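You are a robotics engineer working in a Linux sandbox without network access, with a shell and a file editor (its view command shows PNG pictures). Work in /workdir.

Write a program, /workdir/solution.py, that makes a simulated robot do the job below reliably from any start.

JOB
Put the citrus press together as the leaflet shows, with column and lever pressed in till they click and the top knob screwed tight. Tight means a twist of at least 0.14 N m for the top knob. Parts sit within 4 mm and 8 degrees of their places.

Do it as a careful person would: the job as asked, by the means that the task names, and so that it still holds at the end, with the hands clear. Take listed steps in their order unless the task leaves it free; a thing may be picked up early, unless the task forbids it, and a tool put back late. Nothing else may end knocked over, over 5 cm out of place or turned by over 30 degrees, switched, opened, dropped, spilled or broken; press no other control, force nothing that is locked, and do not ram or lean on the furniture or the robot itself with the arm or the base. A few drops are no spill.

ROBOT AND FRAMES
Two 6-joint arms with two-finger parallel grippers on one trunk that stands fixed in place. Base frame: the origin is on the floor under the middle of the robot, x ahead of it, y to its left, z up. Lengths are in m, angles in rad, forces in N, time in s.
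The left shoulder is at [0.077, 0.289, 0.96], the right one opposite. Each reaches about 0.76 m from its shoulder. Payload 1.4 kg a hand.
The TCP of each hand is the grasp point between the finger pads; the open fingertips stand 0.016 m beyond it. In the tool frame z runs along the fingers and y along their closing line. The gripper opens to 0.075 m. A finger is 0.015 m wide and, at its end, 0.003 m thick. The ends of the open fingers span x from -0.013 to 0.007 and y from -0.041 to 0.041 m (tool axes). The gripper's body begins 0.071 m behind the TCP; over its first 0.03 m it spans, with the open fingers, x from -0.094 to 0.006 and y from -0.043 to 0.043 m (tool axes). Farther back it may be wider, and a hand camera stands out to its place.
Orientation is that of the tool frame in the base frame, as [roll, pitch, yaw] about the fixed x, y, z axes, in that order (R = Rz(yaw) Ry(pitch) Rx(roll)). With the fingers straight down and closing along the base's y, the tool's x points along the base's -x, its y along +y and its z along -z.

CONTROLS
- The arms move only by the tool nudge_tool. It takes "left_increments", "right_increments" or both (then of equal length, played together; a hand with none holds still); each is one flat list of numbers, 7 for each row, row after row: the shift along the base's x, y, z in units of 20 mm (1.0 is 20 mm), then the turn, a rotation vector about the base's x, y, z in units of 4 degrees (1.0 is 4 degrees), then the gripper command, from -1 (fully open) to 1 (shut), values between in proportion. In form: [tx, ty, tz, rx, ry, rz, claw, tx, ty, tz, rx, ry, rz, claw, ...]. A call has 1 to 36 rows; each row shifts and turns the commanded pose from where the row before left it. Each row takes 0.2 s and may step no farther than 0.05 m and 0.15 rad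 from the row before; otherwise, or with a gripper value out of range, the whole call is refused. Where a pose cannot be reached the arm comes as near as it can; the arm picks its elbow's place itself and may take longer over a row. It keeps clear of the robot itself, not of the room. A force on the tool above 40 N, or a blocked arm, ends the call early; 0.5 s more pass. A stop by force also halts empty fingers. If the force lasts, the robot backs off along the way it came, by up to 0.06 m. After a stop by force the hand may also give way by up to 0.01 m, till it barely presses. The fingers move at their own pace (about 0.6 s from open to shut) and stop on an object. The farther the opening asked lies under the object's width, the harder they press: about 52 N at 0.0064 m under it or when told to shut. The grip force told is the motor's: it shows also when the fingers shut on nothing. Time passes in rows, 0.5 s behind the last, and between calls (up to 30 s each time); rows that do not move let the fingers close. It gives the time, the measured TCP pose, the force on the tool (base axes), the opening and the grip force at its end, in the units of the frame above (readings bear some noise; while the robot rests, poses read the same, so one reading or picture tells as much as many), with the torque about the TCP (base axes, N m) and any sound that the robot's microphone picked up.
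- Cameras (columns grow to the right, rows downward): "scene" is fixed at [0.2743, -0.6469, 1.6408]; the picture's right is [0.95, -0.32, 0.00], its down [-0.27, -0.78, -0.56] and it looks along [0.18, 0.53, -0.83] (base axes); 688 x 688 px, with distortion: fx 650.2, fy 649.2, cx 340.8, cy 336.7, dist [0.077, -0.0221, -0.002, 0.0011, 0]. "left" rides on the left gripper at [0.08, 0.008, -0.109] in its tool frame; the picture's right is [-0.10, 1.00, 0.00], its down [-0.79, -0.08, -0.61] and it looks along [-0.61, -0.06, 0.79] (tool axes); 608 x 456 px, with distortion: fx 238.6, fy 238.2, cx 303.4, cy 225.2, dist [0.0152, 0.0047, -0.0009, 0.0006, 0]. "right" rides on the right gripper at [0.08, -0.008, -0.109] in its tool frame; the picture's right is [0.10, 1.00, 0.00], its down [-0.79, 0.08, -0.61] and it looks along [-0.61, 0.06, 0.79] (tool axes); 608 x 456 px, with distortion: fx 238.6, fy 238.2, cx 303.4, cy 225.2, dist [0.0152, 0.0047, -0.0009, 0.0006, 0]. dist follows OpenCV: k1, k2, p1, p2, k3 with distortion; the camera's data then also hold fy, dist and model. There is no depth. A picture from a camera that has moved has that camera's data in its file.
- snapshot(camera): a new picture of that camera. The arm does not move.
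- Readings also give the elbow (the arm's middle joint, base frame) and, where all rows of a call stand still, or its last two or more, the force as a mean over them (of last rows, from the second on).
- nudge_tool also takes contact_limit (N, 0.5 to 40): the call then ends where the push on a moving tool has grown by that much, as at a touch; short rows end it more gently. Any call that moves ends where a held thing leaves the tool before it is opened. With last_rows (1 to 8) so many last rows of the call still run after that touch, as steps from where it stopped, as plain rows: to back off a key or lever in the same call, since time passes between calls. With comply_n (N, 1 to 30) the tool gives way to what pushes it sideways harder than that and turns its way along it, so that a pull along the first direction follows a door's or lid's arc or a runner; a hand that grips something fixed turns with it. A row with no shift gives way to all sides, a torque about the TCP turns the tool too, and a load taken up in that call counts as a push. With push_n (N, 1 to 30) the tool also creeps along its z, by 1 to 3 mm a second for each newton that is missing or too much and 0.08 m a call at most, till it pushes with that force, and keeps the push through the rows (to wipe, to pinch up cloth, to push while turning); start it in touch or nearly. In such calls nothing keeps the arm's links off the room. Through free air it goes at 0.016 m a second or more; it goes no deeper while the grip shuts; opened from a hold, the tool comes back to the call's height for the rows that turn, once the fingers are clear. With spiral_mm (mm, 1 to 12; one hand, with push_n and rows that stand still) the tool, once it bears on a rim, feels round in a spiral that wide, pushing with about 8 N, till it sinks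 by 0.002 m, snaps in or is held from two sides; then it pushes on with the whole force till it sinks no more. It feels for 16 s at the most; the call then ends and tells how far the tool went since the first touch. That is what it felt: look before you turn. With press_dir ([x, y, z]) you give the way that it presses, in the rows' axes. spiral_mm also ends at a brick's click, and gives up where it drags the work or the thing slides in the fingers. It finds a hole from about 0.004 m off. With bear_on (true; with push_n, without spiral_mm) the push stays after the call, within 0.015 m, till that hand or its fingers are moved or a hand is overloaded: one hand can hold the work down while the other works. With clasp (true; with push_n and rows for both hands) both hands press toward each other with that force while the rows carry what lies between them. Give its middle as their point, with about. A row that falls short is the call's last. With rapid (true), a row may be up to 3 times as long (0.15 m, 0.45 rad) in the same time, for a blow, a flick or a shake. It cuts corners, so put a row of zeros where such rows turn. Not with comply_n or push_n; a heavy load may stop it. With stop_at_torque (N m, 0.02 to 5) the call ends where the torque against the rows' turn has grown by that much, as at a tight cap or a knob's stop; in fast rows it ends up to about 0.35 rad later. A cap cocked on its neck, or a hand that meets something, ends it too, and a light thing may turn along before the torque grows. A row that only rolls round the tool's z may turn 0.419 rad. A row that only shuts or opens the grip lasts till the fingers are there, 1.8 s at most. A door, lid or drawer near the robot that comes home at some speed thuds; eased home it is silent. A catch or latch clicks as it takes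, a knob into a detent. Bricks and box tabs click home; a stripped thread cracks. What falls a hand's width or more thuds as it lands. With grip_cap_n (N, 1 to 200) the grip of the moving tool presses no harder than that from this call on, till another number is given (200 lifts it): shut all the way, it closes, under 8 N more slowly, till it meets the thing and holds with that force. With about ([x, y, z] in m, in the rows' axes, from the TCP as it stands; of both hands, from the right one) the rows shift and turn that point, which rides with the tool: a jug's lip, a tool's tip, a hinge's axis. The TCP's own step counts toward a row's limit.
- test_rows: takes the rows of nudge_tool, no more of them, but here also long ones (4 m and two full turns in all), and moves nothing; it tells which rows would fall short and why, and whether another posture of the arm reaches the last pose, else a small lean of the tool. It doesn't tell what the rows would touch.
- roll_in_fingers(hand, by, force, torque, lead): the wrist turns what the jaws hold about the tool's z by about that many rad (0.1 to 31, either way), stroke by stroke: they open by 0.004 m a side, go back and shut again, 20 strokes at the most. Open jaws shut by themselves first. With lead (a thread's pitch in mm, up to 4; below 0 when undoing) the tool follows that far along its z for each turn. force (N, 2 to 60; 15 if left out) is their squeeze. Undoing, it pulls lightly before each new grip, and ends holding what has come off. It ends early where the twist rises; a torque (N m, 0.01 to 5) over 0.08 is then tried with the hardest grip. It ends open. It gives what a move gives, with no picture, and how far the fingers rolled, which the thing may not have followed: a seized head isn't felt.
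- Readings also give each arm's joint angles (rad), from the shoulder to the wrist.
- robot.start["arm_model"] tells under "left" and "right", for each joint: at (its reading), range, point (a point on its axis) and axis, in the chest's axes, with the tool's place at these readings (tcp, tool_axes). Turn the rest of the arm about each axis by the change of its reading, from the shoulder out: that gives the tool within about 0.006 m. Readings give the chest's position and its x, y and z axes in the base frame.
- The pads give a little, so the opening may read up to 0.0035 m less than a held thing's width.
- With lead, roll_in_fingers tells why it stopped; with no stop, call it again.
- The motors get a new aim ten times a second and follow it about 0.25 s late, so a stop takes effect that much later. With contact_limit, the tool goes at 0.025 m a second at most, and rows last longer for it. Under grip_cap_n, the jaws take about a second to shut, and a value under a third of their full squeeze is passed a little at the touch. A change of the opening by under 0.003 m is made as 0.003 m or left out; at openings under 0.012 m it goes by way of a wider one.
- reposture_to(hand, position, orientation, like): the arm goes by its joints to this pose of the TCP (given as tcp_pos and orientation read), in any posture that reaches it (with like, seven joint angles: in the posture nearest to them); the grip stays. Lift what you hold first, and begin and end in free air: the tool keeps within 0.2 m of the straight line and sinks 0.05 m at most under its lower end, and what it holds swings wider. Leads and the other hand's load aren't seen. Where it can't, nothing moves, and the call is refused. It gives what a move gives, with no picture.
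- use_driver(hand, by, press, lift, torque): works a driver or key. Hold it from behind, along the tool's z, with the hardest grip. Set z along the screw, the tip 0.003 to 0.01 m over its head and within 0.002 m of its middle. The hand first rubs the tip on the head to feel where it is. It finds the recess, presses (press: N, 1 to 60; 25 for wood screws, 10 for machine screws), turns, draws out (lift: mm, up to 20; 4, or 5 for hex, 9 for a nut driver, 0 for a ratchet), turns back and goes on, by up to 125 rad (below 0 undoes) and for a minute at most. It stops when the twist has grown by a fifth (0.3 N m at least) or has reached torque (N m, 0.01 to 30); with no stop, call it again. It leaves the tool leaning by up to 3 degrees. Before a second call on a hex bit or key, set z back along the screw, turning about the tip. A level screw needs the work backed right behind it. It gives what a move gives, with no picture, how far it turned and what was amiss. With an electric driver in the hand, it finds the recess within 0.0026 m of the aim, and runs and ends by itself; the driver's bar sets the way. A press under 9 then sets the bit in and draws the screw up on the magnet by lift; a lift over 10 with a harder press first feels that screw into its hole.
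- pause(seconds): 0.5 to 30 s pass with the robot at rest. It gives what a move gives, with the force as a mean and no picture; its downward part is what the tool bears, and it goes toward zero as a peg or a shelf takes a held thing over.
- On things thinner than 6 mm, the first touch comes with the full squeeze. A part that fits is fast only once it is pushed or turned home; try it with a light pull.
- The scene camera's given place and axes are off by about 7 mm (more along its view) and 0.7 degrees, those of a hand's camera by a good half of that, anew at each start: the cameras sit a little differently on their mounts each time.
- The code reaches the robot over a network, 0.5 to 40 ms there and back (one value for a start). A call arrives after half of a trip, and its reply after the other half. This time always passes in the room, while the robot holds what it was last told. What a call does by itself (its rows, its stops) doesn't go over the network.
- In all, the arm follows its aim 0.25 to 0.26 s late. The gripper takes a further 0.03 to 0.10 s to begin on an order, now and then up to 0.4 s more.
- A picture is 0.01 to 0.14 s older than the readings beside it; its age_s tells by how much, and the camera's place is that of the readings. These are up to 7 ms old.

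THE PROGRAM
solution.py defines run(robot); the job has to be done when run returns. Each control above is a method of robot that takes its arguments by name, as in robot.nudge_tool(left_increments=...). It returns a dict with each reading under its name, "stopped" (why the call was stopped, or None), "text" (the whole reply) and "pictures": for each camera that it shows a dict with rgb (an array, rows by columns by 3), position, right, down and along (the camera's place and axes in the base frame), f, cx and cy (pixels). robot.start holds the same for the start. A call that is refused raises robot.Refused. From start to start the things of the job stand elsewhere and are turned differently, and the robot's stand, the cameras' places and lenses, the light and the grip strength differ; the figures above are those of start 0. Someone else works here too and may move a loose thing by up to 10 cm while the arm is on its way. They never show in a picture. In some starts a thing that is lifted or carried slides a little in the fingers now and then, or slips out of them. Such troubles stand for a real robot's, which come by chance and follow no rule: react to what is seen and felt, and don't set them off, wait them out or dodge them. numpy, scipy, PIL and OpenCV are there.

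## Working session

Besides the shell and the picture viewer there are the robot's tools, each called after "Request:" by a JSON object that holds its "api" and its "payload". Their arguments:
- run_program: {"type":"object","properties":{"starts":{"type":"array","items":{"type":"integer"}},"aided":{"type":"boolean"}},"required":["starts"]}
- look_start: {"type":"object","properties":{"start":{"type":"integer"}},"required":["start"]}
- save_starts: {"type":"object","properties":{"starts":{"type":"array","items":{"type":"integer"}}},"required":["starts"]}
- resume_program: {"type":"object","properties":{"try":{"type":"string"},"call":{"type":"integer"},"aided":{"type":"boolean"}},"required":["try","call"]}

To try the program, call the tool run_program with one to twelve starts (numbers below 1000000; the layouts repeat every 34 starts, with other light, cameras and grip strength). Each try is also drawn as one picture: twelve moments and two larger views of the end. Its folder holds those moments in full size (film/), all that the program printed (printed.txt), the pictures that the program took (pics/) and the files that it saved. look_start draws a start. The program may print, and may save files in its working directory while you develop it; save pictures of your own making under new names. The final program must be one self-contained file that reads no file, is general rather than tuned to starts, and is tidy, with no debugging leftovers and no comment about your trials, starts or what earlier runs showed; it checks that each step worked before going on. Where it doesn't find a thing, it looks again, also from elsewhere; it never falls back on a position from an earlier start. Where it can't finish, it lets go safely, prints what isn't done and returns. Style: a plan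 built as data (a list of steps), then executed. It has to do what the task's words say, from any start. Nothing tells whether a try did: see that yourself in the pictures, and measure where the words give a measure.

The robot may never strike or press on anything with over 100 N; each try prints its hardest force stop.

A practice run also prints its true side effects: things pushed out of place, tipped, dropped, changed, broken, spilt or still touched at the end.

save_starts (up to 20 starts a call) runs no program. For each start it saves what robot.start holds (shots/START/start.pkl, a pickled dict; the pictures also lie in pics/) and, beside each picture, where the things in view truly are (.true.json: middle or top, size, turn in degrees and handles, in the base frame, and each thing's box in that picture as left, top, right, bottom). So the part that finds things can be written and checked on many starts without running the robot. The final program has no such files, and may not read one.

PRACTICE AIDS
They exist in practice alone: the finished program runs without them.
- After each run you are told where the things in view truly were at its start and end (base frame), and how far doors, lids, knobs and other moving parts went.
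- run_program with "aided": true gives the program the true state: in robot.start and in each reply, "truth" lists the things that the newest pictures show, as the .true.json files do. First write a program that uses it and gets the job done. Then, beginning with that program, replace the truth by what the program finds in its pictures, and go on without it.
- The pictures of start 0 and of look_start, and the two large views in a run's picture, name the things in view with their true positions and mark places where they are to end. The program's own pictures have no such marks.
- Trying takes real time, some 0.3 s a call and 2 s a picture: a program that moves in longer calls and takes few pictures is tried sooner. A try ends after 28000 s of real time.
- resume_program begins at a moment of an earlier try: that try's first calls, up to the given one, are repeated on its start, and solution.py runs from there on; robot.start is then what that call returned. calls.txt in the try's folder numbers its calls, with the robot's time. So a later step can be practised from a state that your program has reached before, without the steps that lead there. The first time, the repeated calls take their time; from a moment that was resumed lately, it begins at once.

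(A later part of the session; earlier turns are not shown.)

```bash
cd /workdir && cat src/g_ways.py src/g_room.py; cat dev/hook.py dev/drop.py; cat dev/dropwhich
```

```text
# ---------------------------------------------------------------- choosing grasps

PICK_RISE, PICK_GAP, DROP_GAP = 0.05, 0.014, 0.010
SKEWS = np.array([-48, -36, -24, -12, 12, 24, 36, 48]) * DEG


def jaw_gap(width, extra):
    return min(FULL_OPEN, width + extra)


def raised(T, height):
    return shift(z=height) @ T


def askew(tools, angles):
    """Tool poses turned about the upright through the middle of their pads."""
    turn, out = turning(2, angles), tools.copy()
    pads = 0.008 * tools[..., :3, 2]
    out[..., :3, :3] = turn @ tools[..., :3, :3]
    out[..., :3, 3] += pads - (turn @ pads[..., None])[..., 0]
    return out


def tightness(clearance, daring):
    return np.where(clearance > 0.002 - 0.003 * daring, 2 * np.maximum(1 - clearance / 0.014, 0) ** 2, np.inf)


def table_cost(grasps, widths, poses, extra, daring):
    """For each grasp and each pose of a part: the cost of coming close to the table. Fingers may point no higher than level."""
    levels, back = np.unique(np.round(poses[:, 2], 5), axis=0, return_inverse=True)
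    lowest = np.zeros((len(grasps), len(levels)))
    for row, (grasp, width) in enumerate(zip(grasps, widths)):
        points, radii = gripper_balls(round(jaw_gap(width, extra), 3), True)
        lowest[row] = ((levels[:, :3] @ carry(grasp, points).T - radii).min(1) + levels[:, 3]) * (levels @ grasp[:, 2] < 0.1)
    return tightness(lowest - TABLE_TOP, daring)[:, back.ravel()]


class Access:
    """What it costs one hand to go straight down to a part with each of some grasps, for each of some poses of the part.
    With skews, the hand comes turned by each of them as well, and the part is to swing into line as the fingers close.
    The more daring, the less room is asked for, at the joints' stops and round the hand."""

    def __init__(self, room, grasps, widths, poses, rise, extra, daring, spare=0.06, skews=(0.0,)):
        self.room, self.grasps, self.widths, self.extra, self.daring = room, grasps, widths, extra, daring
        self.poses, self.skews = np.tile(poses, (len(skews), 1, 1)), np.repeat(skews, len(poses))
        self.heights = np.linspace(0, rise, 3 + int(rise / 0.04))
        self.cost = np.full((len(grasps), len(self.poses)), np.inf)
        self.stage = np.zeros(self.cost.shape, np.int8)
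        self.low = table_cost(grasps, widths, self.poses, extra, daring)
        able = np.isfinite(self.low)
        for rows, columns in (part.T for part in np.array_split(np.argwhere(able), 1 + able.sum() // 10000)):
            q = self.postures(rows, columns, self.heights[[0, len(self.heights) // 2, -1]])
            room_left = leeway(q).min(1)
            awkward = 3 * np.maximum(0.35 - room_left, 0) + 0.1 * np.nan_to_num(q[:, 0, 4:] ** 2).sum(1)
            awkward += self.low[rows, columns] + 2 * abs(self.skews[columns]) + 0.7 * (self.skews[columns] != 0)
            self.cost[rows, columns] = np.where(room_left > spare - 0.05 * daring, awkward, np.inf)

    def best_column(self, row):
        return np.where(self.stage[row] == 2, self.cost[row], np.inf).argmin()

    def postures(self, rows, columns, heights):
        tools = askew(self.poses[columns] @ self.grasps[rows], self.skews[columns])
        return self.room.arm.joints(tools[:, None] + heights[:, None, None] * np.outer(np.eye(4)[2], np.eye(4)[3]))

    def firm_up(self, rows, columns):
        """Take these entries one stage further: a rough look at the lowest pose first, then a close one along the way."""
        stages = np.where(np.isfinite(self.cost[rows, columns]), self.stage[rows, columns], 2)
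        stages[(stages == 1) & (np.cumsum(stages == 1) > 40)] = 2
        for width, fine in itertools.product(np.unique(self.widths[rows]), (0, 1)):
            chosen = (self.widths[rows] == width) & (stages == fine)
            at = rows[chosen], columns[chosen]
            if chosen.any():
                q = self.postures(*at, self.heights if fine else self.heights[:1])
                price = tightness(self.room.clearance(q, jaw_gap(width, self.extra), bool(fine)).min(1), self.daring)
                self.cost[at] += np.maximum(price - self.low[at], 0) if fine else np.where(np.isinf(price), np.inf, 0)
                self.stage[at] += 1


def cheapest_grasps(price, accesses, count=1):
    """The grasps with the least total cost over the accesses, fully checked, as rows and their totals."""
    for impatience in np.linspace(0, 2, 100) ** 2:
        costs = [access.cost + impatience * (access.stage < 2) for access in accesses]
        total = price + sum(cost.min(1) for cost in costs)
        rows = np.argsort(total)[:400]
        rows = rows[np.isfinite(total[rows])]
        columns = [cost[rows].argmin(1) for cost in costs]
        checked = np.all([access.stage[rows, at] == 2 for access, at in zip(accesses, columns)], 0)
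        if checked[:count].all():
            break
        for access, at in zip(accesses, columns):
            access.firm_up(rows, at)
    return rows[checked][:count], total[rows[checked][:count]]


@dataclass
class Leg:
    """One carry. The grasp is the tool's pose in the part's frame turned by `variant`, and so is the goal."""
    hand: str
    grasp: np.ndarray
    width: float
    variant: np.ndarray
    goal: np.ndarray
    cost: float
    final: bool
    skew: float = 0.0


class Ways:
    """The ways to get one part to its seat: at once, or by way of a free spot on the table. What is `coming` will stand in
    the way by the time the part goes onto its seat."""

    def __init__(self, belief, name, seat, rise, area, held=None, shunned=(), coming=(), daring=0):
        self.belief, self.part, self.seat, self.area, self.coming = belief, PARTS[name], seat, area, coming
        self.rise, self.held, self.lies, self.daring = rise, held, belief.pose(name), daring
        self.grasps, price, self.widths = self.part.grasps
        self.price = price + sum(0.5 * (self.widths == leg.width) * (abs(self.grasps - leg.grasp).max((1, 2)) < 0.3)
                                 for leg in shunned)
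        self.in_hand = held and inv(belief.local[name] @ held.variant)

    def room(self, hand, later=False):
        return Room(self.belief, hand, [self.part.name], coming=self.coming if later else ())

    def picks(self, later=False):
        return [Access(self.room(hand, later), self.grasps, self.widths, self.lies @ self.part.alike, PICK_RISE, PICK_GAP,
                       self.daring - later) for hand in HANDS]

    def skewed_picks(self):
        if self.part.turns > 4 and abs(self.lies[2, 2]) > 0.9:
            return []
        return [Access(Room(self.belief, hand), self.grasps, self.widths, self.lies @ self.part.alike, PICK_RISE, FULL_OPEN,
                       self.daring, 0.02, SKEWS) for hand in HANDS]

    @cached_property
    def sources(self):
        return [] if self.held else self.picks()

    @cached_property
    def sinks(self):
        return [Access(self.room(hand, True), self.grasps, self.widths, self.seat @ self.part.alike, self.rise, DROP_GAP,
                       self.daring) for hand in HANDS]

    def least_cost(self, accesses):
        return min((cost for access in accesses for cost in cheapest_grasps(self.price, [access])[1]), default=np.inf)

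    def gets_cut_off(self):
        """Whether the part will be out of reach, or nearly, once that which is coming stands there."""
        later = self.least_cost(self.picks(True))
        return later > 2.5 and min(self.least_cost(self.sources) + 0.7, 9) < later

    def best(self, direct=True):
        """The cheapest first leg; the more roundabout ways are thought of only while there is no good one."""
        options = [lambda: direct and self.direct(), lambda: self.by_table(self.sources, self.part.rest)]
        if not self.held:
            options.append(lambda: self.by_table(self.skewed_picks(), self.part.rest))
        if self.part.turns <= 4:
            options += [lambda rest=rest: self.by_table(self.sources, rest) for rest in self.part.falls[1:]]
        legs = []
        for rank, option in enumerate(options):
            if min((leg.cost for leg in legs), default=np.inf) > 3 + rank:
                legs += filter(None, [option()])
        return min(legs, key=lambda leg: leg.cost, default=None)

    def leg(self, source, row, goal, cost, final):
        if self.held:
            return Leg(self.held.hand, self.in_hand, self.held.width, self.held.variant, goal, cost, final)
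        column = source.best_column(row)
        return Leg(source.room.arm.hand, self.grasps[row], self.widths[row], self.part.alike[column % len(self.part.alike)],
                   goal, cost, final, source.skews[column])

    def held_access(self, poses, rise, spare):
        return Access(self.room(self.held.hand), self.in_hand[None], np.array([self.held.width]), poses, rise, DROP_GAP,
                      self.daring, spare)

    def direct(self):
        if self.held:
            sink = self.held_access(self.seat @ self.part.alike, self.rise, 0.02)
            options = [(None, sink, cheapest_grasps(np.zeros(1), [sink]))]
        else:
            options = [(*ends, cheapest_grasps(self.price, ends)) for ends in zip(self.sources, self.sinks)]
        legs = [self.leg(source, row, sink.poses[sink.best_column(row)], cost, True)
                for source, sink, found in options for row, cost in zip(*found)]
        return min(legs, key=lambda leg: leg.cost, default=None)

    def spots(self, rest, count=260):
        """Poses in which the part can rest clear of all else, each in several like variants, and a cost for each."""
        chance, room = np.random.default_rng(2), self.room("left", True)
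        low, high = self.area.min(0), self.area.max(0)
        outline = carry(rest, self.part.hull[::3])
        middle = shift(*-carry(rest, self.part.balance)[:2])
        spots, costs = [], []
        for _ in range(12 * count):
            spot = shift(*chance.uniform(low, high), TABLE_TOP) @ rot_z(chance.uniform(-np.pi, np.pi)) @ middle
            points = carry(spot, outline)
            if all(cv2.pointPolygonTest(self.area, tuple(p), False) > 0 for p in points[::5, :2]):
                free = room.to_things(points)
                if free > 0.02:
                    spots.append(spot @ rest)
                    costs.append(25 * (0.05 - free))
            if len(spots) == count:
                break
        variants = self.part.alike[::max(1, self.part.turns // 12)]
        return np.reshape(spots, (-1, 1, 4, 4)) @ variants, np.array(costs)

    def by_table(self, sources, rest):
        spots, crowding = self.spots(rest)
        if not len(spots):
            return None
        poses = spots.reshape(-1, 4, 4)

        def onward(end, later, rise, extra):
            low = table_cost(self.grasps, self.widths, spots[0], extra, self.daring).min(1)
            rows, price = cheapest_grasps(self.price + low, [end], 120)
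            room = self.room(end.room.arm.hand, later)
            return end, rows, price - low[rows], Access(room, self.grasps[rows], self.widths[rows], poses, rise, extra, self.daring)

        firsts = ([(None, [0], np.zeros(1), self.held_access(poses, 0.04, 0.06))] if self.held else
                  [onward(source, False, 0.04, DROP_GAP) for source in sources])
        seconds = [onward(sink, True, PICK_RISE, PICK_GAP) for sink in self.sinks]
        sides = [[option for option in side if len(option[1])] for side in (firsts, seconds)]
        if not all(sides):
            return None
        for impatience in np.linspace(0, 2, 80) ** 2:
            tables = [np.vstack([price[:, None] + access.cost + impatience * (2 - access.stage) / 2 for _, _, price, access in side])
                      for side in sides]
            tables = [table.reshape(len(table), len(spots), -1) for table in tables]
            total = crowding + sum(table.min((0, 2)) for table in tables)
            ranked = np.argsort(total)[:60]
            ranked = ranked[np.isfinite(total[ranked])]
            if not len(ranked):
                return None
            sure, chosen = True, []
            for side, table in zip(sides, tables):
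                lines, variant = np.divmod(table[:, ranked].transpose(1, 0, 2).reshape(len(ranked), -1).argmin(1), spots.shape[1])
                columns = ranked * spots.shape[1] + variant
                for end, rows, _, access in side:
                    mine = (lines >= 0) & (lines < len(rows))
                    if mine[0]:
                        sure &= access.stage[lines[0], columns[0]] == 2
                        chosen.append((end, rows[lines[0]], poses[columns[0]]))
                    access.firm_up(lines[mine], columns[mine])
                    lines = lines - len(rows)
            if sure:
                return self.leg(*chosen[0], total[ranked[0]] + 1, False)
        return None


@dataclass
class Sweep:
    """A grasp of an upright round part, and the headings between which the hand can swing it."""
    hand: str
    grasp: np.ndarray
    width: float
    first: float
    last: float

    def tool(self, place, angle):
        return pose(place) @ rot_z(angle) @ self.grasp


def widest_sweep(belief, name, seat):
    """The best way to turn a part clockwise, stroke by stroke, till it is down on its seat; None if there is none."""
    pace, options = 7.5 * DEG, []
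    headings = np.array([pose(seat[:3, 3]) @ rot_z(k * pace) for k in range(48)])
    for hand in HANDS:
        room = Room(belief, hand, [name])
        for grasp, price, width in zip(*PARTS[name].grasps):
            q = room.arm.joints(headings @ grasp)
            able = (leeway(q) > 0.13) & (abs(q[:, 4]) < 1.15) & (grasp[2, 2] < -0.1)
            tips = carry(grasp, gripper_balls(round(width, 3), True)[0])[:, 2].min()
            if price < 1.8 and tips > 0.003 and able.sum() > 2:
                able[able] = room.clearance(q[able], jaw_gap(width, PICK_GAP)) > 0.004
                runs = ndimage.label(np.r_[able, able])[0]
                run = np.flatnonzero(runs == np.bincount(runs[runs > 0], minlength=2).argmax())[:40]
                if able.sum() > 2 and len(run) > 2:
                    merit = np.log(len(run)) - 0.5 * price + 100 * min(tips, 0.006)
                    options.append((merit, Sweep(hand, grasp, width, run[-1] * pace, run[0] * pace)))
    return max(options, key=lambda option: option[0], default=(0, None))[1]


# ---------------------------------------------------------------- free space

SLAB = np.array([(-0.13, -0.45, 0.838), (0.154, 0.45, 0.896)])
MAST = np.array([(-0.09, -0.04, 0.89), (0.0, 0.04, 1.9)])
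WORK_SPACE = np.array([(-0.4, -0.9, TABLE_TOP), (0.95, 0.9, 2.0)])
TALLEST_PART, NEAR_HALF = 0.06, 0.55
NEXT_TABLE = np.array([(0.1, 0.5, 0.0), (1.5, 1.5, 1.02)])
TRUNK = Mesh(*(capped([oblong(*(box[1] - box[0])[:2] / 2 / MM + 6, 0, z / MM, *box.mean(0)[:2] / MM, facets=1)
                       for z in np.linspace(*box[:, 2], 5)]) for box in (SLAB, MAST)))


def box_distance(box, points):
< truncated lines 294-322 >
...) < len(PARTS):
            self.space[0, 2] += TALLEST_PART
        if "leaflet" not in belief.local:
            self.space[1, 0] = NEAR_HALF

    def to_things(self, points, radii=0.0, horizon=0.05):
        radii = np.broadcast_to(radii, points.shape[:-1])
        out = np.full(radii.shape, horizon)
        for part, T in self.things:
            centre = carry(T, part.mesh.centre)
            near = abs(points[..., 1] - centre[1]) < part.mesh.radius + horizon + radii
            near[near] = abs(points[near] - centre).max(-1) < part.mesh.radius + horizon + radii[near]
            out[near] = np.minimum(out[near], part.solid.distance(carry(inv(T), points[near])) - radii[near])
        return out.min(-1)

    def to_walls(self, points, radii):
        inside = np.minimum(points - self.space[0], self.space[1] - points).min(-1)
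        return (np.minimum(inside, box_distance(NEXT_TABLE, points)) - radii).min(-1)

    def to_robot(self, points, radii):
        out = (np.minimum(box_distance(SLAB, points), box_distance(MAST, points)) - radii).min(-1)
        return out if self.other_arm is None else np.minimum(out, self.to_balls(points, radii, *self.other_arm) - 0.02)

    @staticmethod
    def to_balls(points, radii, centres, sizes):
        squares = ((points ** 2).sum(-1)[..., None] + (centres ** 2).sum(-1)[..., None, :]
                   - 2 * points @ np.swapaxes(centres, -1, -2))
        return ((np.sqrt(np.maximum(squares, 0)) - sizes).min(-1) - radii).min(-1)

    def clearance(self, q, opening, fine=False):
        """The least distance of the arm, and its load, from anything, for joint angles of any batch shape."""
        hand, tool = self.arm.hand, self.arm.tool(q)
        links, sizes = link_balls(hand, q + self.arm.bent(q))
        rough, slack = gripper_balls(round(opening, 3), False)
        points, radii = gripper_balls(round(opening, 3), fine)
        points = np.vstack([points, *self.load])
        radii = np.r_[radii, np.zeros(len(points) - len(radii)), sizes[3:] + 0.006]
        points = np.concatenate([placed(tool, points), links[..., 3:, :]], -2)
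        outline = np.concatenate([placed(tool, np.vstack([rough, *(load[::3] for load in self.load)])), links[..., 3:, :]], -2)
        widths = np.r_[slack, np.zeros(outline.shape[-2] - len(slack) - len(sizes[3:])), sizes[3:]]
        as_read = placed(forward(hand, q), rough[:-23])
        foot = np.broadcast_to(SHOULDER[hand] - 0.035 * UP, links[..., :1, :].shape)
        return np.min([self.to_things(points, radii), self.to_walls(points, radii), self.to_robot(outline, widths),
                       box_distance(SLAB, as_read).min(-1) - 0.004,
                       self.to_balls(placed(tool, rough), slack, np.concatenate([foot, links[..., :6, :]], -2), 0.047)], 0)

    def route(self, start, goal, opening, chance, margin=0.022):
        """Joint postures from start to goal whose straight joins are free; None if there is no way."""
        ends = np.array([start, goal])
        at_ends = np.minimum(self.clearance(ends, opening), margin) - 0.004
        tips = self.arm.tool(ends)[:, :3, 3]
        weights = np.array([0.5, 0.5, 0.35, 0.25, 0.22, 0.12])

        def free(a, b):
            q = np.linspace(a, b, 2 + int(abs(b - a) @ weights / 0.015))
            tip = self.arm.tool(q)[:, :3, 3]
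            wanted = np.minimum(margin, (at_ends + 0.25 * np.linalg.norm(tip[:, None] - tips, axis=2)).min(1))
            return bool((self.clearance(q, opening) > wanted).all())

        def shortened(path):
            short = [0]
            while short[-1] < len(path) - 1:
                short.append(next(k for k in range(len(path) - 1, short[-1], -1)
                                  if k == short[-1] + 1 or free(path[short[-1]], path[k])))
            return [path[k] for k in short]

        if free(start, goal):
            return [start, goal]
        trees = [[[start]], [[goal]]]
        for attempt in range(700):
            grown, other = trees[attempt % 2], trees[1 - attempt % 2]
            width = min(0.15 + attempt / 250, 1.0)
            lifted = start + chance.uniform() * (goal - start) - np.array([0, 0.8, 0.3, 0, 0, 0]) * width * chance.uniform()
            aim = np.clip(lifted + width * chance.normal(size=6), JOINT_LOW + 0.06, JOINT_HIGH - 0.06)
            stem = min(grown, key=lambda path: abs(aim - path[-1]) @ weights)
            aim = stem[-1] + (aim - stem[-1]) * min(1, chance.choice((0.06, 0.15, 0.4)) / (abs(aim - stem[-1]) @ weights))
            if free(stem[-1], aim):
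                grown.append(stem + [aim])
                for twig in sorted(other, key=lambda path: abs(aim - path[-1]) @ weights + 0.03 * len(path))[:2]:
                    if free(aim, twig[-1]):
                        path = grown[-1] + twig[::-1]
                        return shortened(path[::-1] if attempt % 2 else path)
        return None


# ======================= DEV HOOKS
import pickle, os, time, hashlib
np.set_printoptions(precision=1,suppress=True,linewidth=200)
_NAME={'press base':'base','ring arm':'ring arm','press head':'head','square spacer':'spacer','rubber buffer':'buffer','juice cup':'cup','juice funnel':'funnel','strainer cone':'strainer','top knob':'knob','return spring':'spring','square column':'column','press lever':'lever','press leaflet':'leaflet'}
_CEN={'base':(0,-55,22.5),'ring arm':(0,-51,13.5),'head':(7,-47.5,22.5),'column':(0,0,108),'lever':(0,0,71),'leaflet':(0,0,132.5)}
def _truepose(t):
    n=_NAME[t['name']]; c=np.array(_CEN.get(n,(0,0,t['size'][2]*500)))*MM; R=rot_z(t['yaw']*DEG)
    if n=='column': R=R@rot_y(-np.pi/2)
    if n=='lever': R=R@rot_x(-np.pi/2)
    ctr=np.array(t['centre'])
    if n not in('column','lever') and abs(t['foot_top_z'][0]-0.74)<0.0006: ctr[2]=0.74+c[2]
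    return shift(*ctr)@R@shift(*-c)
_LOG=open('log.txt','w'); _T0=time.time(); _RIG=[]; _TRUTH={}; _N=[0]
def log(*a): print('%6.1f'%(_RIG[0].reply['t'] if _RIG else 0),*a,file=_LOG,flush=True)
def tw(A,B): t=twist_between(A,B); return np.r_[t[:3]*1e3,t[3:]/DEG]
try:
    for _n,_g in pickle.load(open(_GRASPS,'rb')).items(): PARTS[_n].__dict__['grasps']=_g
except Exception as e: print('no grasp cache',e)
class _Robot:
    def __init__(s,r): s.r=r; s.start=r.start; s.Refused=r.Refused; s.keep(r.start)
    def keep(s,r):
        for t in r.get('truth') or []:
            if t['name'] in _NAME: _TRUTH[_NAME[t['name']]]=t
    def __getattr__(s,k):
        def f(**a):
            r=getattr(s.r,k)(**a); s.keep(r); _N[0]+=1
            odd={k:v for k,v in r.items() if v and not any(x in k for x in('tcp_pos','orientation','wrist_force','moment','opening','grasp_force','joint','elbow','chest','mean force','pictures','truth')) and k not in('t','text','stops so far') and not k.startswith('stopped in')}
            if odd and k!='snapshot': log('  REPLY',_N[0],odd)
            return r
        return f
_vi=View.__init__
def _v(s,c,p): _vi(s,c,p); s.rgb=np.asarray(p['rgb'],np.uint8)
View.__init__=_v
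import resource
_init=Rig.__init__
def _i(s,robot): _init(s,_Robot(robot)); _RIG[:]=[s]
Rig.__init__=_i
_study=Rig.study; os.makedirs('o',exist_ok=True)
def _s(s,view,first=(),**k):
    if k: return _study(s,view,first,**k)
    import copy
    pickle.dump((view.camera,view.rgb.astype(np.uint8),view.focal,view.middle,view.lens,view.told,s.belief.__dict__|{'arms':{h:a.__dict__ for h,a in s.belief.arms.items()}},{h:s.opening(h) for h in HANDS},dict(_TRUTH)),open(f'o/{_N[0]:04d}_{view.camera}.pkl','wb'))
    F=_study(s,view,first); view.pose=s.belief.pose(view.camera+' camera')
    im=cv2.resize(view.rgb[...,::-1].astype(np.uint8),None,fx=2,fy=2,interpolation=cv2.INTER_CUBIC)
    for n,f in F.items():
        if len(f.trace) and n in s.belief.local:
            for p in view.project(carry(s.belief.pose(n),f.trace.points)): cv2.circle(im,tuple(np.round(((p+0.5)*2-0.5)*4).astype(int)),2,(0,255,0) if f.good else (0,0,255),-1,cv2.LINE_AA,2)
    cv2.imwrite(f'o/{_N[0]:04d}_{view.camera}.jpg',im[:560] if view.camera!='scene' else im,[1,88])
    log(' look',_N[0],view.camera,' '.join(f"{n[:3]}{'' if f.good else '!'}:{f.support:.2f}/{f.surprise:.1f}" for n,f in F.items() if f.seen))
    return F
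Rig.study=_s
def truth(*names):
    r=_RIG[0]; r.robot.snapshot(camera='scene')
    for n in names: t=_TRUTH[n]; log('  TRUTH',n,t['centre'],t['yaw'],t['tilt'],t['foot_top_z'],{k:v for k,v in t.items() if k not in('name','centre','yaw','tilt','foot_top_z','size')})

def checkpoint(tag,**more):
    r=_RIG[0]; r.note(r.robot.pause(seconds=0.5))
    d={k:v for k,v in r.__dict__.items() if k not in('robot','reply','belief')}
    b=r.belief.__dict__|{'arms':{h:a.__dict__ for h,a in r.belief.arms.items()}}
    pickle.dump((d,b,_N[0],dict(_TRUTH),more),open(f'cp_{_N[0]}.pkl','wb')); log('CHECKPOINT',tag,_N[0])
def restore(robot,path):
    d,b,_N[0],t,more=pickle.load(open(path,'rb')); _TRUTH.update(t)
    r=Rig.__new__(Rig); r.__dict__.update(d); r.robot=_Robot(robot); r.belief=B=Belief(); arms=b.pop('arms'); B.__dict__.update(b)
    for h in HANDS: B.arms[h].__dict__.update(arms[h])
    r.__dict__.setdefault('adrift',{h:False for h in HANDS}); r.__dict__.setdefault('clicks',0); r.note(robot.start); r.__dict__.setdefault('wanted',{h:r.joints(h) for h in HANDS}); _RIG[:]=[r]; return r,more
def wrench(rig,h):
    r=rig.reply; return np.r_[r[h+'_wrist_force'],r[h+'_moment']]
def _tr(s,step,level):
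    h=s.hands.held.hand if s.hands.held else None; o=s.off_seat(step)
    log('  z',round(level*1e3),'off',np.r_[o[:3]*1e3,o[3:]/DEG],'F',wrench(s.rig,h)[:3] if h else '','push %.0f'%(9.81*(s.belief.arms[h].mass-s.belief.arms[h].load)) if h else '')
    if _TRUTH and abs(level-step.entry+0.001)<1e-6:
        s.rig.robot.snapshot(camera='scene'); t=_TRUTH[step.part]; B=_truepose(_TRUTH['base']); c=carry(s.belief.pose(step.part),np.array(_CEN.get(step.part,(0,0,0)))*MM)
        bel=carry(inv(s.belief.pose('base')),c); tru=carry(inv(B),np.array(t['centre'])); log('  TRUE-BEL',B[:3,:3]@(tru-bel)*1e3,'yaw',t['yaw']-_TRUTH['base']['yaw'],'tilt',t['tilt'])
Fitter.trace=_tr
def _wrap(cls,name,fmt):
    f=getattr(cls,name)
    def g(s,*a,**k):
        t=time.process_time(); n=_N[0]; r=f(s,*a,**k); m=fmt(s,r,*a)
        if m is not None: log(name,m,'cpu %.1f calls %d'%(time.process_time()-t,_N[0]-n))
        return r
    setattr(cls,name,g)
def _azt(T):
    out=np.cross(T[:3,1],UP); return round(np.arctan2(out[1],out[0])/DEG),round(np.arctan2(T[:3,2]@unit(out),-T[2,2])/DEG)
_wrap(Ways,'best',lambda s,r,*a:r and f'{s.part.name} {r.hand} skew {r.skew/DEG:.0f} cost {r.cost:.1f} final {r.final} w {r.width*1e3:.0f} at {r.grasp[:3,3]*1e3} pick {_azt(s.lies@r.variant@r.grasp)} place {_azt(r.goal@r.grasp)} {r.goal[:2,3]*1e3}')
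_wrap(Hands,'take',lambda s,r,name,leg,*a:f'{name} opening {s.rig.opening(leg.hand)*1e3:.1f} inhand {tw(leg.grasp,inv(s.belief.local[name]@leg.variant))} F {wrench(s.rig,leg.hand)[:3]} dz {tw(s.rig.reading(leg.hand),s.rig.aim[leg.hand])[2]:.1f}')
_wrap(Rig,'settle',lambda s,r,h,goal,*a:f'{r} {tw(goal,s.tool(h))} bias {s.bias[h]*1e3}')
_wrap(Hands,"watch",lambda s,r,h,target,*w:f'{r} {(s.belief.pose(h+" camera")[:3,3]-target)*1e3}')
_MOV=open('moves.txt','w'); _play=Rig.play
def _p(s,hand,aims,**o):
    n=_N[0]; r=_play(s,hand,aims,**o); q=backward(hand,aims[-1])
    with np.printoptions(precision=3): a=str(s.joints(hand))
    print(n+1,_N[0],hand[0],len(aims),a,'dq',(q-s.joints(hand))*1e3,'F',wrench(s,hand),'op %.1f'%(s.opening(hand)*1e3),(r or '')[:60],file=_MOV,flush=True); return r
Rig.play=_p
_wrap(Finder,'admit',lambda s,r,name,T:f'{name} {carry(T,PARTS[name].mesh.centre)*1e3} up {T[2,:3]}')
_wrap(Finder,'find_among',lambda s,r,name,*a:f'{name} {r}')
_wrap(Finder,'search',lambda s,r,*a:'done' if a or not hasattr(s,'_once') and not setattr(s,'_once',1) else None)
_wrap(Ways,'by_table',lambda s,r,*a:r and f'{s.part.name} {r.hand} cost {r.cost:.1f}')
_co=Fitter.carry_out
def _c(s,action,step):
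    n=_N[0]; fit=action is Fitter.fit
    if fit: log('=====',step.part)
    _co(s,action,step)
    if fit: log('DONE',step.part,'off',s.off_seat(step)*[1e3,1e3,1e3,57,57,57])
    if _N[0]>n: checkpoint(action.__name__+' '+step.part,area=s.area,done=PLAN.index((action,step))+1,eyes=s.finder.eyes,clicks_before=s.clicks_before)
Fitter.carry_out=_c
def run(robot):
    done=0
    if robot.start['t']>1:
        f=open('/workdir/dev/cp').read().split(); rig,more=restore(robot,f'/workdir/runs/{f[0]}/cp_{f[1]}.pkl'); fitter=Fitter(rig)
        fitter.area,done,fitter.finder.eyes,fitter.clicks_before=more['area'],more['done'],more['eyes'],more['clicks_before']
        fitter.finder.met=set(PARTS)
        if len(f)>2:
            import glob
            b=pickle.load(open(glob.glob(f'/workdir/runs/{f[0]}/o/{int(f[2]):04d}_*.pkl')[0],'rb'))[6]; arms=b.pop('arms'); B=rig.belief; B.__dict__.update(b)
            for h in HANDS: B.arms[h].__dict__.update(arms[h])
            rig.note(robot.start); _N[0]=int(f[2])
            for h in HANDS: rig.asked[h]=rig.opening(h); rig.anchor(h)
    else: fitter=Fitter(Rig(robot))
    left=PLAN[done:]
    stop=open('/workdir/dev/stop').read().strip() if os.path.exists('/workdir/dev/stop') else ''
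    if stop: left=left[:[i for i,(a,st) in enumerate(left) if a is Fitter.fit and st.part==stop][0]+1]
    try:
        while left: fitter.carry_out(*left[0]); left.pop(0)
    except Snag as snag: print(f"Stopped: {snag}. Not mounted: {', '.join(step.part for a,step in left)}."); log('STOPPED',snag)
    except Exception:
        import traceback; log(traceback.format_exc()); raise
    fitter.stand_back(); log('END cpu',round(time.process_time()),'wall',round(time.time()-_T0),'calls',_N[0],'MB',resource.getrusage(0).ru_maxrss//1024)
_ws=widest_sweep
def widest_sweep(*a):
    t=time.process_time(); r=_ws(*a); log('sweep',r and (r.hand,_azt(r.grasp),r.grasp[:3,3]*1e3,round(r.first/DEG),round(r.last/DEG)),'cpu %.1f'%(time.process_time()-t)); return r

# ======================= DEV: drop practice (start numbers 500..999)
import re as _re
_m=_re.search(r'start(\d+)',os.getcwd()); _START=int(_m.group(1)) if _m else -1
log('cwd',os.getcwd())
_DROP=np.random.default_rng(max(_START,0)); _DROPPED=set()
_WHICH=open('/workdir/dev/dropwhich').read().strip().split(',') if os.path.exists('/workdir/dev/dropwhich') else []
_follow=Rig.follow
def _f(s,hand,postures,**o):
    held=s.belief.parts(hand)
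    if 500<=_START<1000 and held and held[0] in _WHICH and held[0] not in _DROPPED and len(postures)>=9:
        n=held[0]; _DROPPED.add(n); k=max(1,int(len(postures)*_DROP.uniform(0.05,0.65)))
        e=_follow(s,hand,postures[:k],**o)
        if e: return e
        at=carry(s.belief.pose(n),PARTS[n].mesh.centre)
        s.jaws(hand,jaw_gap(s.opening(hand),0.012)); s.jaws(hand,0.0); log('DROPPED',n,'from',at*1e3,'opening',s.opening(hand)*1e3)
        return 'dropped for practice'
    return _follow(s,hand,postures,**o)
Rig.follow=_f
column,cup,spacer,ring arm,funnel,strainer,spring,head,buffer,knob,lever
```

```bash
cd /workdir && cat dev/t32.py dev/t33.py; cat dev/lib.py; cat dev/lg dev/sm dev/ov; ls dev; ls runs 2>/dev/null | tail -30; ls
```

```text
from lib import *
import re
out=[]
for lg in sorted(glob.glob('/workdir/runs/04[1456]_*/log.txt')):
    d=os.path.dirname(lg); L=open(lg).read().splitlines()
    if '528' in d: continue
    for i,l in enumerate(L):
        m=re.search(r' stud \[ *(\S+) +(\S+) *\]',l)
        if not m: continue
        end=int(float(m[2])>float(m[1]))
        if '516' in d and m[1].startswith('6'): end=1
        looks=[re.search(r'look (\d+) (\w+)',x) for x in L[max(0,i-3):i] if ' look ' in x][-2:]
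        S=[]
        for k in looks:
            r,v,t=state(f'{d}/o/{int(k[1]):04d}_{k[2]}.pkl'); B=r.belief
            if 'column' not in B.local: continue
            B.sight(v,'base'); B.sight(v,'column'); v.pose=B.pose(v.camera+' camera'); T=B.pose('column')
            for e in (0,1):
                axis=carry(T,np.outer(e*COLUMN_BODY+(2*e-1)*np.arange(-12,27)*MM,UP)); aside=unit(np.cross(T[:3,2],axis[12]-v.pose[:3,3]))
                g=axis[None]+np.arange(-16,17)[:,None,None]*MM*aside
                if v.shows(g[8:-8].reshape(-1,3)).all():
                    p=v.project(g.reshape(-1,3)).reshape(33,39,2).astype(np.float32)
                    rgb=cv2.remap(v.rgb,p[...,0],p[...,1],cv2.INTER_LINEAR); nw=cv2.remap(v.tints[...,NOT_WOOD].astype(np.float32)*v.TINT,p[...,0],p[...,1],cv2.INTER_LINEAR)
                    S.append((e==end,rgb,nw,np.linalg.norm(p[0,12]-p[-1,12])/32,np.linalg.norm(p[16,0]-p[16,-1])/38,unit(axis[12]-v.pose[:3,3])@unit(axis[-1]-axis[0])))
        out.append((d[-12:],S))
pickle.dump(out,open('stud.pkl','wb'))
for want in (True,False):
    ims=[np.hstack([s[1][...,::-1],np.repeat((s[2]*255).astype(np.uint8)[...,None],3,2)]) for _,S in out for s in S if s[0]==want]
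    sheet([cv2.resize(np.pad(i,((1,1),(1,1),(0,0))),None,fx=2,fy=2) for i in ims],10,f'/workdir/v/{"ab"[want]}.png')
a,b=cv2.imread('/workdir/v/a.png'),cv2.imread('/workdir/v/b.png'); cv2.imwrite('/workdir/v/a.png',np.vstack([b,b[:15]*0+255,a]))
import pickle,numpy as np,cv2,itertools
from scipy import ndimage
out=pickle.load(open('stud.pkl','rb')); np.set_printoptions(precision=2,suppress=True,linewidth=200)
def feat(rgb,wl,wc,fl,n,w):
    r,g,b=np.moveaxis(np.log(rgb+22.),2,0); t=wl*(0.4*r+0.45*g+0.15*b)+wc*(2.2*(r-g)+1.2*(g-b))
    t=ndimage.uniform_filter1d(t,w,0); c=np.minimum(t[13-fl:20-fl],t[13+fl:20+fl])-t[13:20]
    return ndimage.uniform_filter1d(np.maximum(c,0)**0.7,n,1)[:,12:30].max()
res=[]
for p in itertools.product((0,0.5,1),(0,0.5,1),(5,6,7),(5,7,9),(3,5)):
    if not (p[0] or p[1]): continue
    a=np.array([feat(s[1],*p) for _,S in out for s in S if s[0]]); b=np.array([feat(s[1],*p) for _,S in out for s in S if not s[0]])
    res.append(((a.mean()-b.mean())/np.hypot(a.std(),b.std()),(a[:,None]<=b).mean(),p,np.sort(a)[:6],np.sort(b)[-6:]))
for r in sorted(res,key=lambda r:-r[0])[:5]+sorted(res,key=lambda r:r[1])[:3]: print(*r)
p=max(res,key=lambda r:r[0])[2]
print(sorted((round(feat(s[1],*p),2),round(s[3],1),round(s[4],1),round(s[5],1)) for _,S in out for s in S if s[0])[:12].__repr__().replace('np.float32','').replace('np.float64',''))
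import sys,glob,pickle
sys.path.insert(0,'/workdir/dev')
for f in sorted(glob.glob('/workdir/src/*.py')): exec(compile(open(f).read(),f,'exec'))
_vi=View.__init__
def _v(s,c,p): _vi(s,c,p); s.rgb=np.asarray(p['rgb'],np.uint8)
View.__init__=_v
def log(*a): print(*a)
np.set_printoptions(precision=2,suppress=True,linewidth=170)
def draw(view,items,sc=2,crop=None):
    im=cv2.resize(view.rgb[...,::-1].astype(np.uint8),None,fx=sc,fy=sc,interpolation=cv2.INTER_CUBIC)
    for u,col in items:
        for p in u: cv2.circle(im,tuple(np.round(((p+0.5)*sc-0.5)*4).astype(int)),2,col,-1,cv2.LINE_AA,2)
    if crop is not None:
        x0,y0,x1,y1=[int(c*sc) for c in crop]; im=np.pad(im,((900,900),(900,900),(0,0)))[y0+900:y1+900,x0+900:x1+900]
    return np.ascontiguousarray(im)
def sheet(ims,cols,name='/workdir/v/a.png'):
    H=max(i.shape[0] for i in ims); W=max(i.shape[1] for i in ims)
    ims=[np.pad(i,((0,H-i.shape[0]),(0,W-i.shape[1]),(0,0))) for i in ims]
    while len(ims)%cols: ims.append(ims[0]*0)
    cv2.imwrite(name,np.vstack([np.hstack(ims[i:i+cols]) for i in range(0,len(ims),cols)]))
def label(im,s): cv2.putText(im,str(s),(3,14),0,0.5,(0,255,0),1); return im
import json,time,hashlib,os
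import cadm
NAME={k:(v if v!='ring' else 'ring arm') for k,v in cadm.NAME.items()}
def layout(s):
    T={}
    for f in glob.glob(f'/workdir/shots/{s}/pics/*.true.json'):
        for t in json.load(open(f))['things']:
            if t['name'] in NAME: T[NAME[t['name']]]=cadm.truepose(t)
    T.setdefault('leaflet',pickle.load(open('/workdir/dev/leaf.pkl','rb'))[s])
    return T
def cached():
    key=open('/workdir/dev/gkey').read().strip(); f=f'/workdir/dev/gr_{key}.pkl'
    if not os.path.exists(f): pickle.dump({n:p.grasps for n,p in PARTS.items() if p.pinches},open(f,'wb'))
    for n,g in pickle.load(open(f,'rb')).items(): PARTS[n].__dict__['grasps']=g
def azt(T): 
    z=T[:3,2]; x=-T[:3,0]; y=T[:3,1]; out=np.cross(y,UP); return round(np.arctan2(out[1],out[0])/DEG),round(np.arctan2(z@unit(out),-z[2])/DEG)

def state(f):
    cam,rgb,focal,middle,lens,told,b,op,truth=pickle.load(open(f,'rb'))
    v=View(cam,dict(rgb=rgb,f=focal[0],fy=focal[1],cx=middle[0],cy=middle[1],dist=lens,position=told[:3,3],right=told[:3,0],down=told[:3,1],along=told[:3,2]))
    B=Belief(); arms=b.pop('arms'); B.__dict__.update(b)
    for h in HANDS: B.arms[h].__dict__.update(arms[h])
    r=Rig.__new__(Rig); r.belief=B; r.reply={h+'_opening':op[h] for h in HANDS}; r.mask(v); return r,v,truth
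def tw(A,B): t=twist_between(A,B); return np.r_[t[:3]*1e3,t[3:]/DEG]
#!/bin/bash
# lg run [from-pattern] [n]: log without the long look lines
sed -n "/${2:-.}/,\$p" /workdir/runs/$1*/log.txt | sed -E 's/  +/ /g; s/cpu [0-9.]+ //' | awk '/ look /{print substr($0,1,'${W:-0}'); next} {print substr($0,1,170)}' | grep -v '^$' | head -${3:-90}
#!/bin/bash
# sm RUNNUMBER : snags of each start
for d in /workdir/runs/$1_start*; do echo "== $(basename $d) $(grep -E 'END' $d/log.txt | tr -s ' ')"; grep -E "SNAG|DROPPED|STOPPED|Traceback|doubted|REPLY.*(stopped|thud|crack)" $d/log.txt | tr -s ' ' | cut -c1-130; done
#!/usr/bin/env python
# ov RUN look... -> v/a.png (overlays)
import sys,glob,cv2,numpy as np
ims=[cv2.imread(glob.glob(f'/workdir/runs/{sys.argv[1]}/o/{int(n):04d}_*.jpg')[0]) for n in sys.argv[2:]]
ims=[cv2.resize(i if i.shape[0]<700 else i[250:1100],(780,360) if i.shape[0]<700 else (583,360),interpolation=cv2.INTER_AREA) for i in ims]
ims=[np.pad(i,((0,0),(0,780-i.shape[1]),(0,0))) for i in ims]
if len(ims)%2: ims.append(ims[0]*0)
cv2.imwrite('/workdir/v/a.png',np.vstack([np.hstack(ims[i:i+2]) for i in range(0,len(ims),2)]))
aid.py
boxcal.py
build.py
cadm.py
cfit.pkl
cfit.py
cfit2.pkl
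cp
crops.py
drop.py
dropwhich
e1.py
e10.py
e2.py
e3.py
e4.py
e5.py
e6.py
e7.py
e8.py
e9.py
efit.py
fr.py
gfit.pkl
gfit.py
gkey
good_040.py
gr_2.pkl
gr_h1.pkl
gr_h2.pkl
gr_h3.pkl
gr_h4.pkl
gr_h5.pkl
gr_h6.pkl
hook.py
kin.py
leaf.pkl
leaf.py
lg
lib.py
mont.py
ov
replay.py
sfit.py
show.py
sm
snagop
sr.py
src_ctx5
src_ctx9
stats.py
stud.pkl
sv.py
t1.py
t10.py
t11.py
t12.py
t13.py
t14.py
t15.py
t16.py
t17.py
t18.py
t19.py
t2.py
t20.py
t21.py
t22.py
t3.py
t30.py
t31.py
t32.py
t33.py
t34.py
t35.py
t4.py
t5.py
t6.py
t7.py
t8.py
t9.py
t9a.txt
t9b.txt
x0.py
041_start44
041_start45
041_start46
041_start47
041_start50
041_start51
042_start46
043_start32
044_start18
044_start19
044_start20
044_start22
044_start23
044_start24
044_start25
044_start26
045_start19
045_start53
045_start59
045_start61
045_start64
045_start65
045_start66
045_start67
046_start49
046_start512
046_start513
046_start516
046_start528
046_start63
dev
pics
runs
shots
solution.py
src
start0
v
```

```bash
cd /workdir && dev/sm 046; W=120 dev/lg 046_start49 '===== column' 45
```

```text
== 046_start49 1642.7 END cpu 329 wall 2569 calls 838 MB 447
 158.7 SNAG the column is not on its seat
 308.9 SNAG not found: column
 708.2 SNAG the spring does not go in
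 843.4 SNAG the head is not where it was
 889.9 SNAG the head is not where it was
1431.5 SNAG no way to bring the lever to its seat
1455.9 SNAG no way to bring the lever to its seat
1485.0 SNAG no way to bring the lever to its seat
1512.8 SNAG no way to bring the lever to its seat
1540.1 SNAG no way to bring the lever to its seat
1567.2 SNAG no way to bring the lever to its seat
1594.2 SNAG no way to bring the lever to its seat
1622.5 SNAG no way to bring the lever to its seat
1622.5 STOPPED the lever gives too much trouble
== 046_start512 1062.2 END cpu 399 wall 1400 calls 419 MB 458
 162.0 DROPPED column from [359. 9.5 803.4] opening 0.0
 162.0 SNAG dropped for practice
 344.3 REPLY 184 {'heard': 'thud, thud, thud'}
 346.4 DROPPED spacer from [ 514.5 -115.1 1037.3] opening 0.0
 346.4 SNAG dropped for practice
 367.6 SNAG no way to bring the spacer to its seat
 403.2 doubted spring
 586.4 SNAG not found: spring
 692.0 SNAG no way to bring the spacer to its seat
 735.0 doubted spring
 914.4 SNAG not found: spring
 959.0 SNAG no way to bring the spacer to its seat
1019.8 SNAG no way to bring the spacer to its seat
1051.4 SNAG no way to bring the spacer to its seat
1051.4 STOPPED the spacer gives too much trouble
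== 046_start513 2297.1 END cpu 440 wall 2836 calls 1191 MB 443
 114.8 DROPPED column from [295.5 132.4 832.5] opening 0.0
 114.8 SNAG dropped for practice
 289.5 REPLY 164 {'heard': 'thud'}
 291.4 DROPPED spacer from [478.1 104.2 907.4] opening 0.0
 291.4 SNAG dropped for practice
 331.6 REPLY 186 {'stopped': 'stopped in row 5 (left hand): the held thing left the tool; the commanded pose is now the measured o
 334.1 SNAG the spacer slipped out of the fingers
 463.3 REPLY 269 {'heard': 'thud'}
 465.4 DROPPED ring arm from [400.2 247. 946.1] opening 0.0
 465.4 SNAG dropped for practice
 563.6 REPLY 332 {'heard': 'thud'}
 565.7 DROPPED funnel from [314.8 -62.3 865.7] opening 0.0
 565.7 SNAG dropped for practice
 662.4 DROPPED strainer from [ 538.8 -185.5 837.7] opening 0.0
 662.4 SNAG dropped for practice
 750.9 REPLY 439 {'heard': 'thud'}
 755.2 DROPPED spring from [ 550.1 -29.2 1058.6] opening 0.0
 755.2 SNAG dropped for practice
1079.6 SNAG the spring does not go in
1205.2 SNAG the spring does not go in
1294.2 doubted lever
1349.9 DROPPED head from [ 415.4 -344.5 815.1] opening 0.0
1349.9 SNAG dropped for practice
1486.2 SNAG not found: head
1610.3 SNAG not found: head
1749.3 SNAG not found: head
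1886.8 SNAG not found: head
2020.5 SNAG not found: head
2148.8 SNAG not found: head
2289.0 SNAG not found: head
2289.0 STOPPED the head gives too much trouble
== 046_start516  492.2 END cpu 92 wall 724 calls 267 MB 460
 108.1 SNAG the column is not where it was
 167.7 REPLY 73 {'heard': 'thud'}
 169.6 DROPPED column from [392.3 53.1 797.8] opening 0.0
 169.6 SNAG dropped for practice
 262.2 SNAG the column jams
 294.5 SNAG the column jams
 355.4 SNAG the column jams
 390.5 SNAG the column jams
 448.1 SNAG the column jams
 479.2 SNAG the column jams
 479.2 STOPPED the column gives too much trouble
 479.2 REPLY 265 {'stopped': 'stopped in row 29 (left hand): the force on the tool passed its limit at 40 N (the readings are from
== 046_start528 1246.9 END cpu 290 wall 1473 calls 578 MB 408
 118.8 REPLY 50 {'heard': 'thud'}
 119.7 REPLY 51 {'heard': 'thud, thud'}
 120.6 DROPPED column from [365.4 28.6 983.4] opening 0.0
 120.6 SNAG dropped for practice
 256.1 SNAG not found: column
 336.2 doubted knob
 475.2 SNAG not found: knob
 643.3 SNAG not found: knob
 778.4 SNAG not found: column, knob
 931.1 SNAG not found: knob
1088.7 SNAG not found: knob
1240.5 SNAG not found: knob
1240.5 STOPPED the column gives too much trouble
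== 046_start63 1433.1 END cpu 212 wall 2316 calls 848 MB 407
 623.4 SNAG the head is not where it was
 647.2 SNAG the head is not where it was
 670.7 SNAG the head is not where it was
 696.0 SNAG the head is not where it was
 723.0 SNAG the head is not where it was
 748.5 SNAG the head is not where it was
 90.5 ===== column
 90.5 look 38 scene lea:0.59/1.3 bas:0.76/0.1 hea:0.64/0.4 fun:0.77/0.2 str:0.86/0.3 cup:0.69/0.2 spa:0.82/0.1 rin:0.69/
 90.5 best column left skew 0 cost 1.0 final True w 20 at [ -0. 17. 112.] pick (-91, -35) place (0, 55) [593.6 -68.8] calls 0
 112.0 look 42 left rin:0.78/1.5 buf:0.79/2.5 bas:0.87/0.3 col:0.66/0.5
 113.2 settle True [ 0.6 0.6 0.1 0. -0.1 0.1] bias [0. 0. 0. 0. 0. 0.] calls 0
 113.2 look 44 left rin:0.78/0.5 col:0.65/0.3 buf:0.81/1.2
 114.6 settle True [-0.3 0.5 -0.4 0.1 0. -0.1] bias [0. 0. 0. 0. 0. 0.] calls 0
 117.2 look 48 left rin:0.76/2.2 bas:0.91/0.1 buf:0.80/1.3 col:0.74/0.4
 117.2 take column opening 19.6 inhand [ 0. -1.1 -0.1 0.4 -0.1 -0. ] F [ 3.2 -4.5 -4.1] dz 10.4 calls 10
 117.2 best column left skew 0 cost 0.1 final True w 20 at [ 0. 15.9 111.9] pick (-91, -35) place (0, 55) [593.5 -68.9] calls 0
 124.5 look 50 left lea:0.72/4.5 bas:0.71/1.5 kno:0.44/3.1 col:0.86/1.4 lev:0.45/2.4
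 125.8 look 52 left lea:0.71/2.4 bas:0.59/1.2 kno:0.51/1.3 lev:0.54/1.3 col:0.73/1.0 fun:0.69/0.3
 131.4 watch True [ 40.9 -216. 31.7] calls 1
 131.4 look 54 right lea!:0.03/0.9 bas!:0.13/1.5 rin!:0.25/4.3 col!:0.07/1.8
 134.6 settle True [ 0.6 0.8 0.7 -0.2 0. 0.3] bias [ 2.2 -1.5 0.6 -8.5 0.1 0.6] calls 3
 135.8 z 26 off [-1.4 -0.3 26.5 -0. 0.2 0.1] F [ 4.1 -4.8 -2.3] push 0
 136.7 z 21 off [-0.6 1.5 25.4 -0. 0.5 -0. ] F [ 1.6 -2.7 0.9] push 2
 137.6 z 21 off [-1.1 0.5 25.4 0. 0.1 -0.3] F [ 1. -0.6 2.2] push 3
 139.4 z 21 off [-0.8 0.8 25.1 0.3 0.5 -0.2] F [-4.3 3.9 -1.9] push 3
 141.5 z 21 off [-0.7 1.1 25.4 0.4 0.6 -0.1] F [-1.2 0.1 0.6] push 3
 144.2 z 21 off [ 0.1 -1.1 10.7 0.3 0.7 -0.1] F [-5.9 7.2 -2.1] push 4
 145.1 z 1 off [ 0.9 -1.2 0.4 0.1 0.5 -0. ] F [ 5.5 -4.7 -0.1] push 0
 146.1 z 0 off [ 0.8 -2.1 0.1 0.3 0.2 -0.2] F [ 1.6 -1.2 3.3] push 4
 147.6 jab 9.0 [-0.8 -0.9 -0.5 0.5 0.3 -0.2] False
 149.8 jab 12.7 [ 1.2 1.4 -0.7 0.9 0.3 0. ] False
 152.2 jab 16.4 [ 1.4 0.7 -0.3 0.9 0.3 0.3] False
 152.2 REPLY 69 {'heard': 'snap'}
 154.3 jab 20.099999999999998 [-0.9 4. -2.7 0.4 0.8 1. ] True
 158.7 look 73 right lea:0.75/3.1 bas:0.69/1.7 rin:0.71/1.6 col:0.43/5.3 buf:0.48/0.8
 158.7 look 74 left lea:0.71/2.0 bas:0.71/1.0 col:0.70/3.5 fun:0.55/3.5 kno:0.46/1.7 lev:0.43/1.0
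 158.7 z 0 off [ 5.3 0.9 -1.6 0.2 0.6 3.1] F 
 158.7 SNAG the column is not on its seat
 185.8 among column 0.6979720500228656
 185.8 find_among column False calls 0
 308.9 SNAG not found: column
 336.6 among column 0.694880533005453
 336.6 find_among column True calls 0
 336.6 look 155 scene lea:0.79/2.4 bas:0.72/1.7 hea:0.66/0.3 fun:0.69/0.7 str:0.86/0.2 cup:0.75/0.2 col:0.57/0.3 spa:0.7
 336.6 DONE column off [-1.4 0.5 -0.6 -0.2 0.1 0.3]
 341.7 CHECKPOINT fit column 156
 341.7 ===== cup
 341.7 look 157 scene lea:0.80/1.5 bas:0.75/0.9 hea:0.66/0.3 fun:0.70/0.5 str:0.86/0.2 cup:0.75/0.2 col:0.57/0.3 spa:0.7
 341.7 best cup right skew 0 cost 0.3 final True w 56 at [-0. 4. 38.] pick (44, 40) place (30, 40) [515.4 -68.3] calls 0
 348.6 look 160 right lea:0.85/0.2 bas:0.65/2.6 spr!:0.31/1.1 cup:0.53/1.0 col:0.73/3.5 rin:0.69/1.6 buf:0.66/0.5
 350.7 settle True [-1.3 0.6 0.7 0.1 0.1 0. ] bias [0. 0. 0. 0. 0. 0.] calls 0
```

```bash
cd /workdir && ls runs/046_start49/pics | head -30; sed -n 50,56p runs/046_start49/calls.txt | cut -c1-200; grep -E "^5[0-9] " runs/046_start49/moves.txt | cut -c1-220
```

```text
000_left.json
000_left.png
000_right.json
000_right.png
000_scene.json
000_scene.png
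004_scene.json
004_scene.png
006_left.json
006_left.png
008_left.json
008_left.png
011_left.json
011_left.png
013_left.json
013_left.png
017_right.json
017_right.png
019_right.json
019_right.png
022_right.json
022_right.png
024_right.json
024_right.png
028_left.json
028_left.png
031_left.json
031_left.png
033_left.json
033_left.png
50 124.6 s snapshot
51 125.8 s nudge_tool
52 125.8 s snapshot
53 131.4 s nudge_tool
54 131.4 s snapshot
55 132.9 s nudge_tool
56 133.9 s nudge_tool
51 51 l 1 [-0.756  0.995  0.844  0.53   0.593 -0.516] dq [  5.6 -10.4 -23.4 -21.5   6.4  -3.3] F [-4.3  6.2 -2.5  0.  -0.   0. ] op 19.6 
53 53 r 22 [ 0.004  1.305  0.573  0.667  1.108 -0.856] dq [ 3.7 -0.9 26.9 -6.   4.  -4. ] F [ 6.3 -0.8  0.  -0.   0.1 -0. ] op 75.0 
55 55 l 1 [-0.747  1.023  0.785  0.576  0.579 -0.527] dq [  2.5 -12.9 -12.9 -30.6   7.7   0.7] F [-10.1   9.2  -4.1  -0.   -0.1  -0. ] op 19.6 
56 56 l 1 [-0.752  1.024  0.786  0.565  0.584 -0.519] dq [  4.  -19.3  -7.6 -33.9  11.3   2.7] F [ 3.5 -3.3  0.5 -0.   0.2  0. ] op 19.6 
57 57 l 1 [-0.747  1.02   0.789  0.566  0.582 -0.526] dq [  2.9 -22.8  -8.3 -35.3   9.4   3.1] F [-3.2  1.1 -3.7  0.   0.   0. ] op 19.6 
58 58 l 3 [-0.751  1.02   0.803  0.555  0.582 -0.526] dq [  3.6 -21.9  -6.  -41.    9.6   8.3] F [ 4.1 -4.8 -2.3 -0.   0.   0.1] op 19.6 
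59 59 l 2 [-0.745  1.022  0.803  0.557  0.573 -0.522] dq [  1.1  -2.4   1.6 -23.7   4.    5.6] F [ 1.6 -2.7  0.9  0.   0.1  0. ] op 19.6 
```

```bash
cd /workdir && cat runs/046_start49/pics/054_right.json; echo; cat runs/046_start49/pics/073_right.json; echo; python - <<'E'
import cv2,numpy as np
a=cv2.imread('runs/046_start49/pics/054_right.png');b=cv2.imread('runs/046_start49/pics/073_right.png')
cv2.imwrite('v/a.png',np.hstack([a,b]))
E
```

```text
cat: runs/046_start49/pics/054_right.json: No such file or directory
cat: runs/046_start49/pics/073_right.json: No such file or directory
[ WARN:0@0.014] global loadsave.cpp:275 findDecoder imread_('runs/046_start49/pics/054_right.png'): can't open/read file: check file path/integrity
[ WARN:0@0.014] global loadsave.cpp:275 findDecoder imread_('runs/046_start49/pics/073_right.png'): can't open/read file: check file path/integrity
Traceback (most recent call last):
  File "<stdin>", line 3, in <module>
cv2.error: OpenCV(4.12.0) :-1: error: (-5:Bad argument) in function 'imwrite'
> Overload resolution failed:
>  - img data type = object is not supported
>  - Expected Ptr<cv::UMat> for argument 'img'
```

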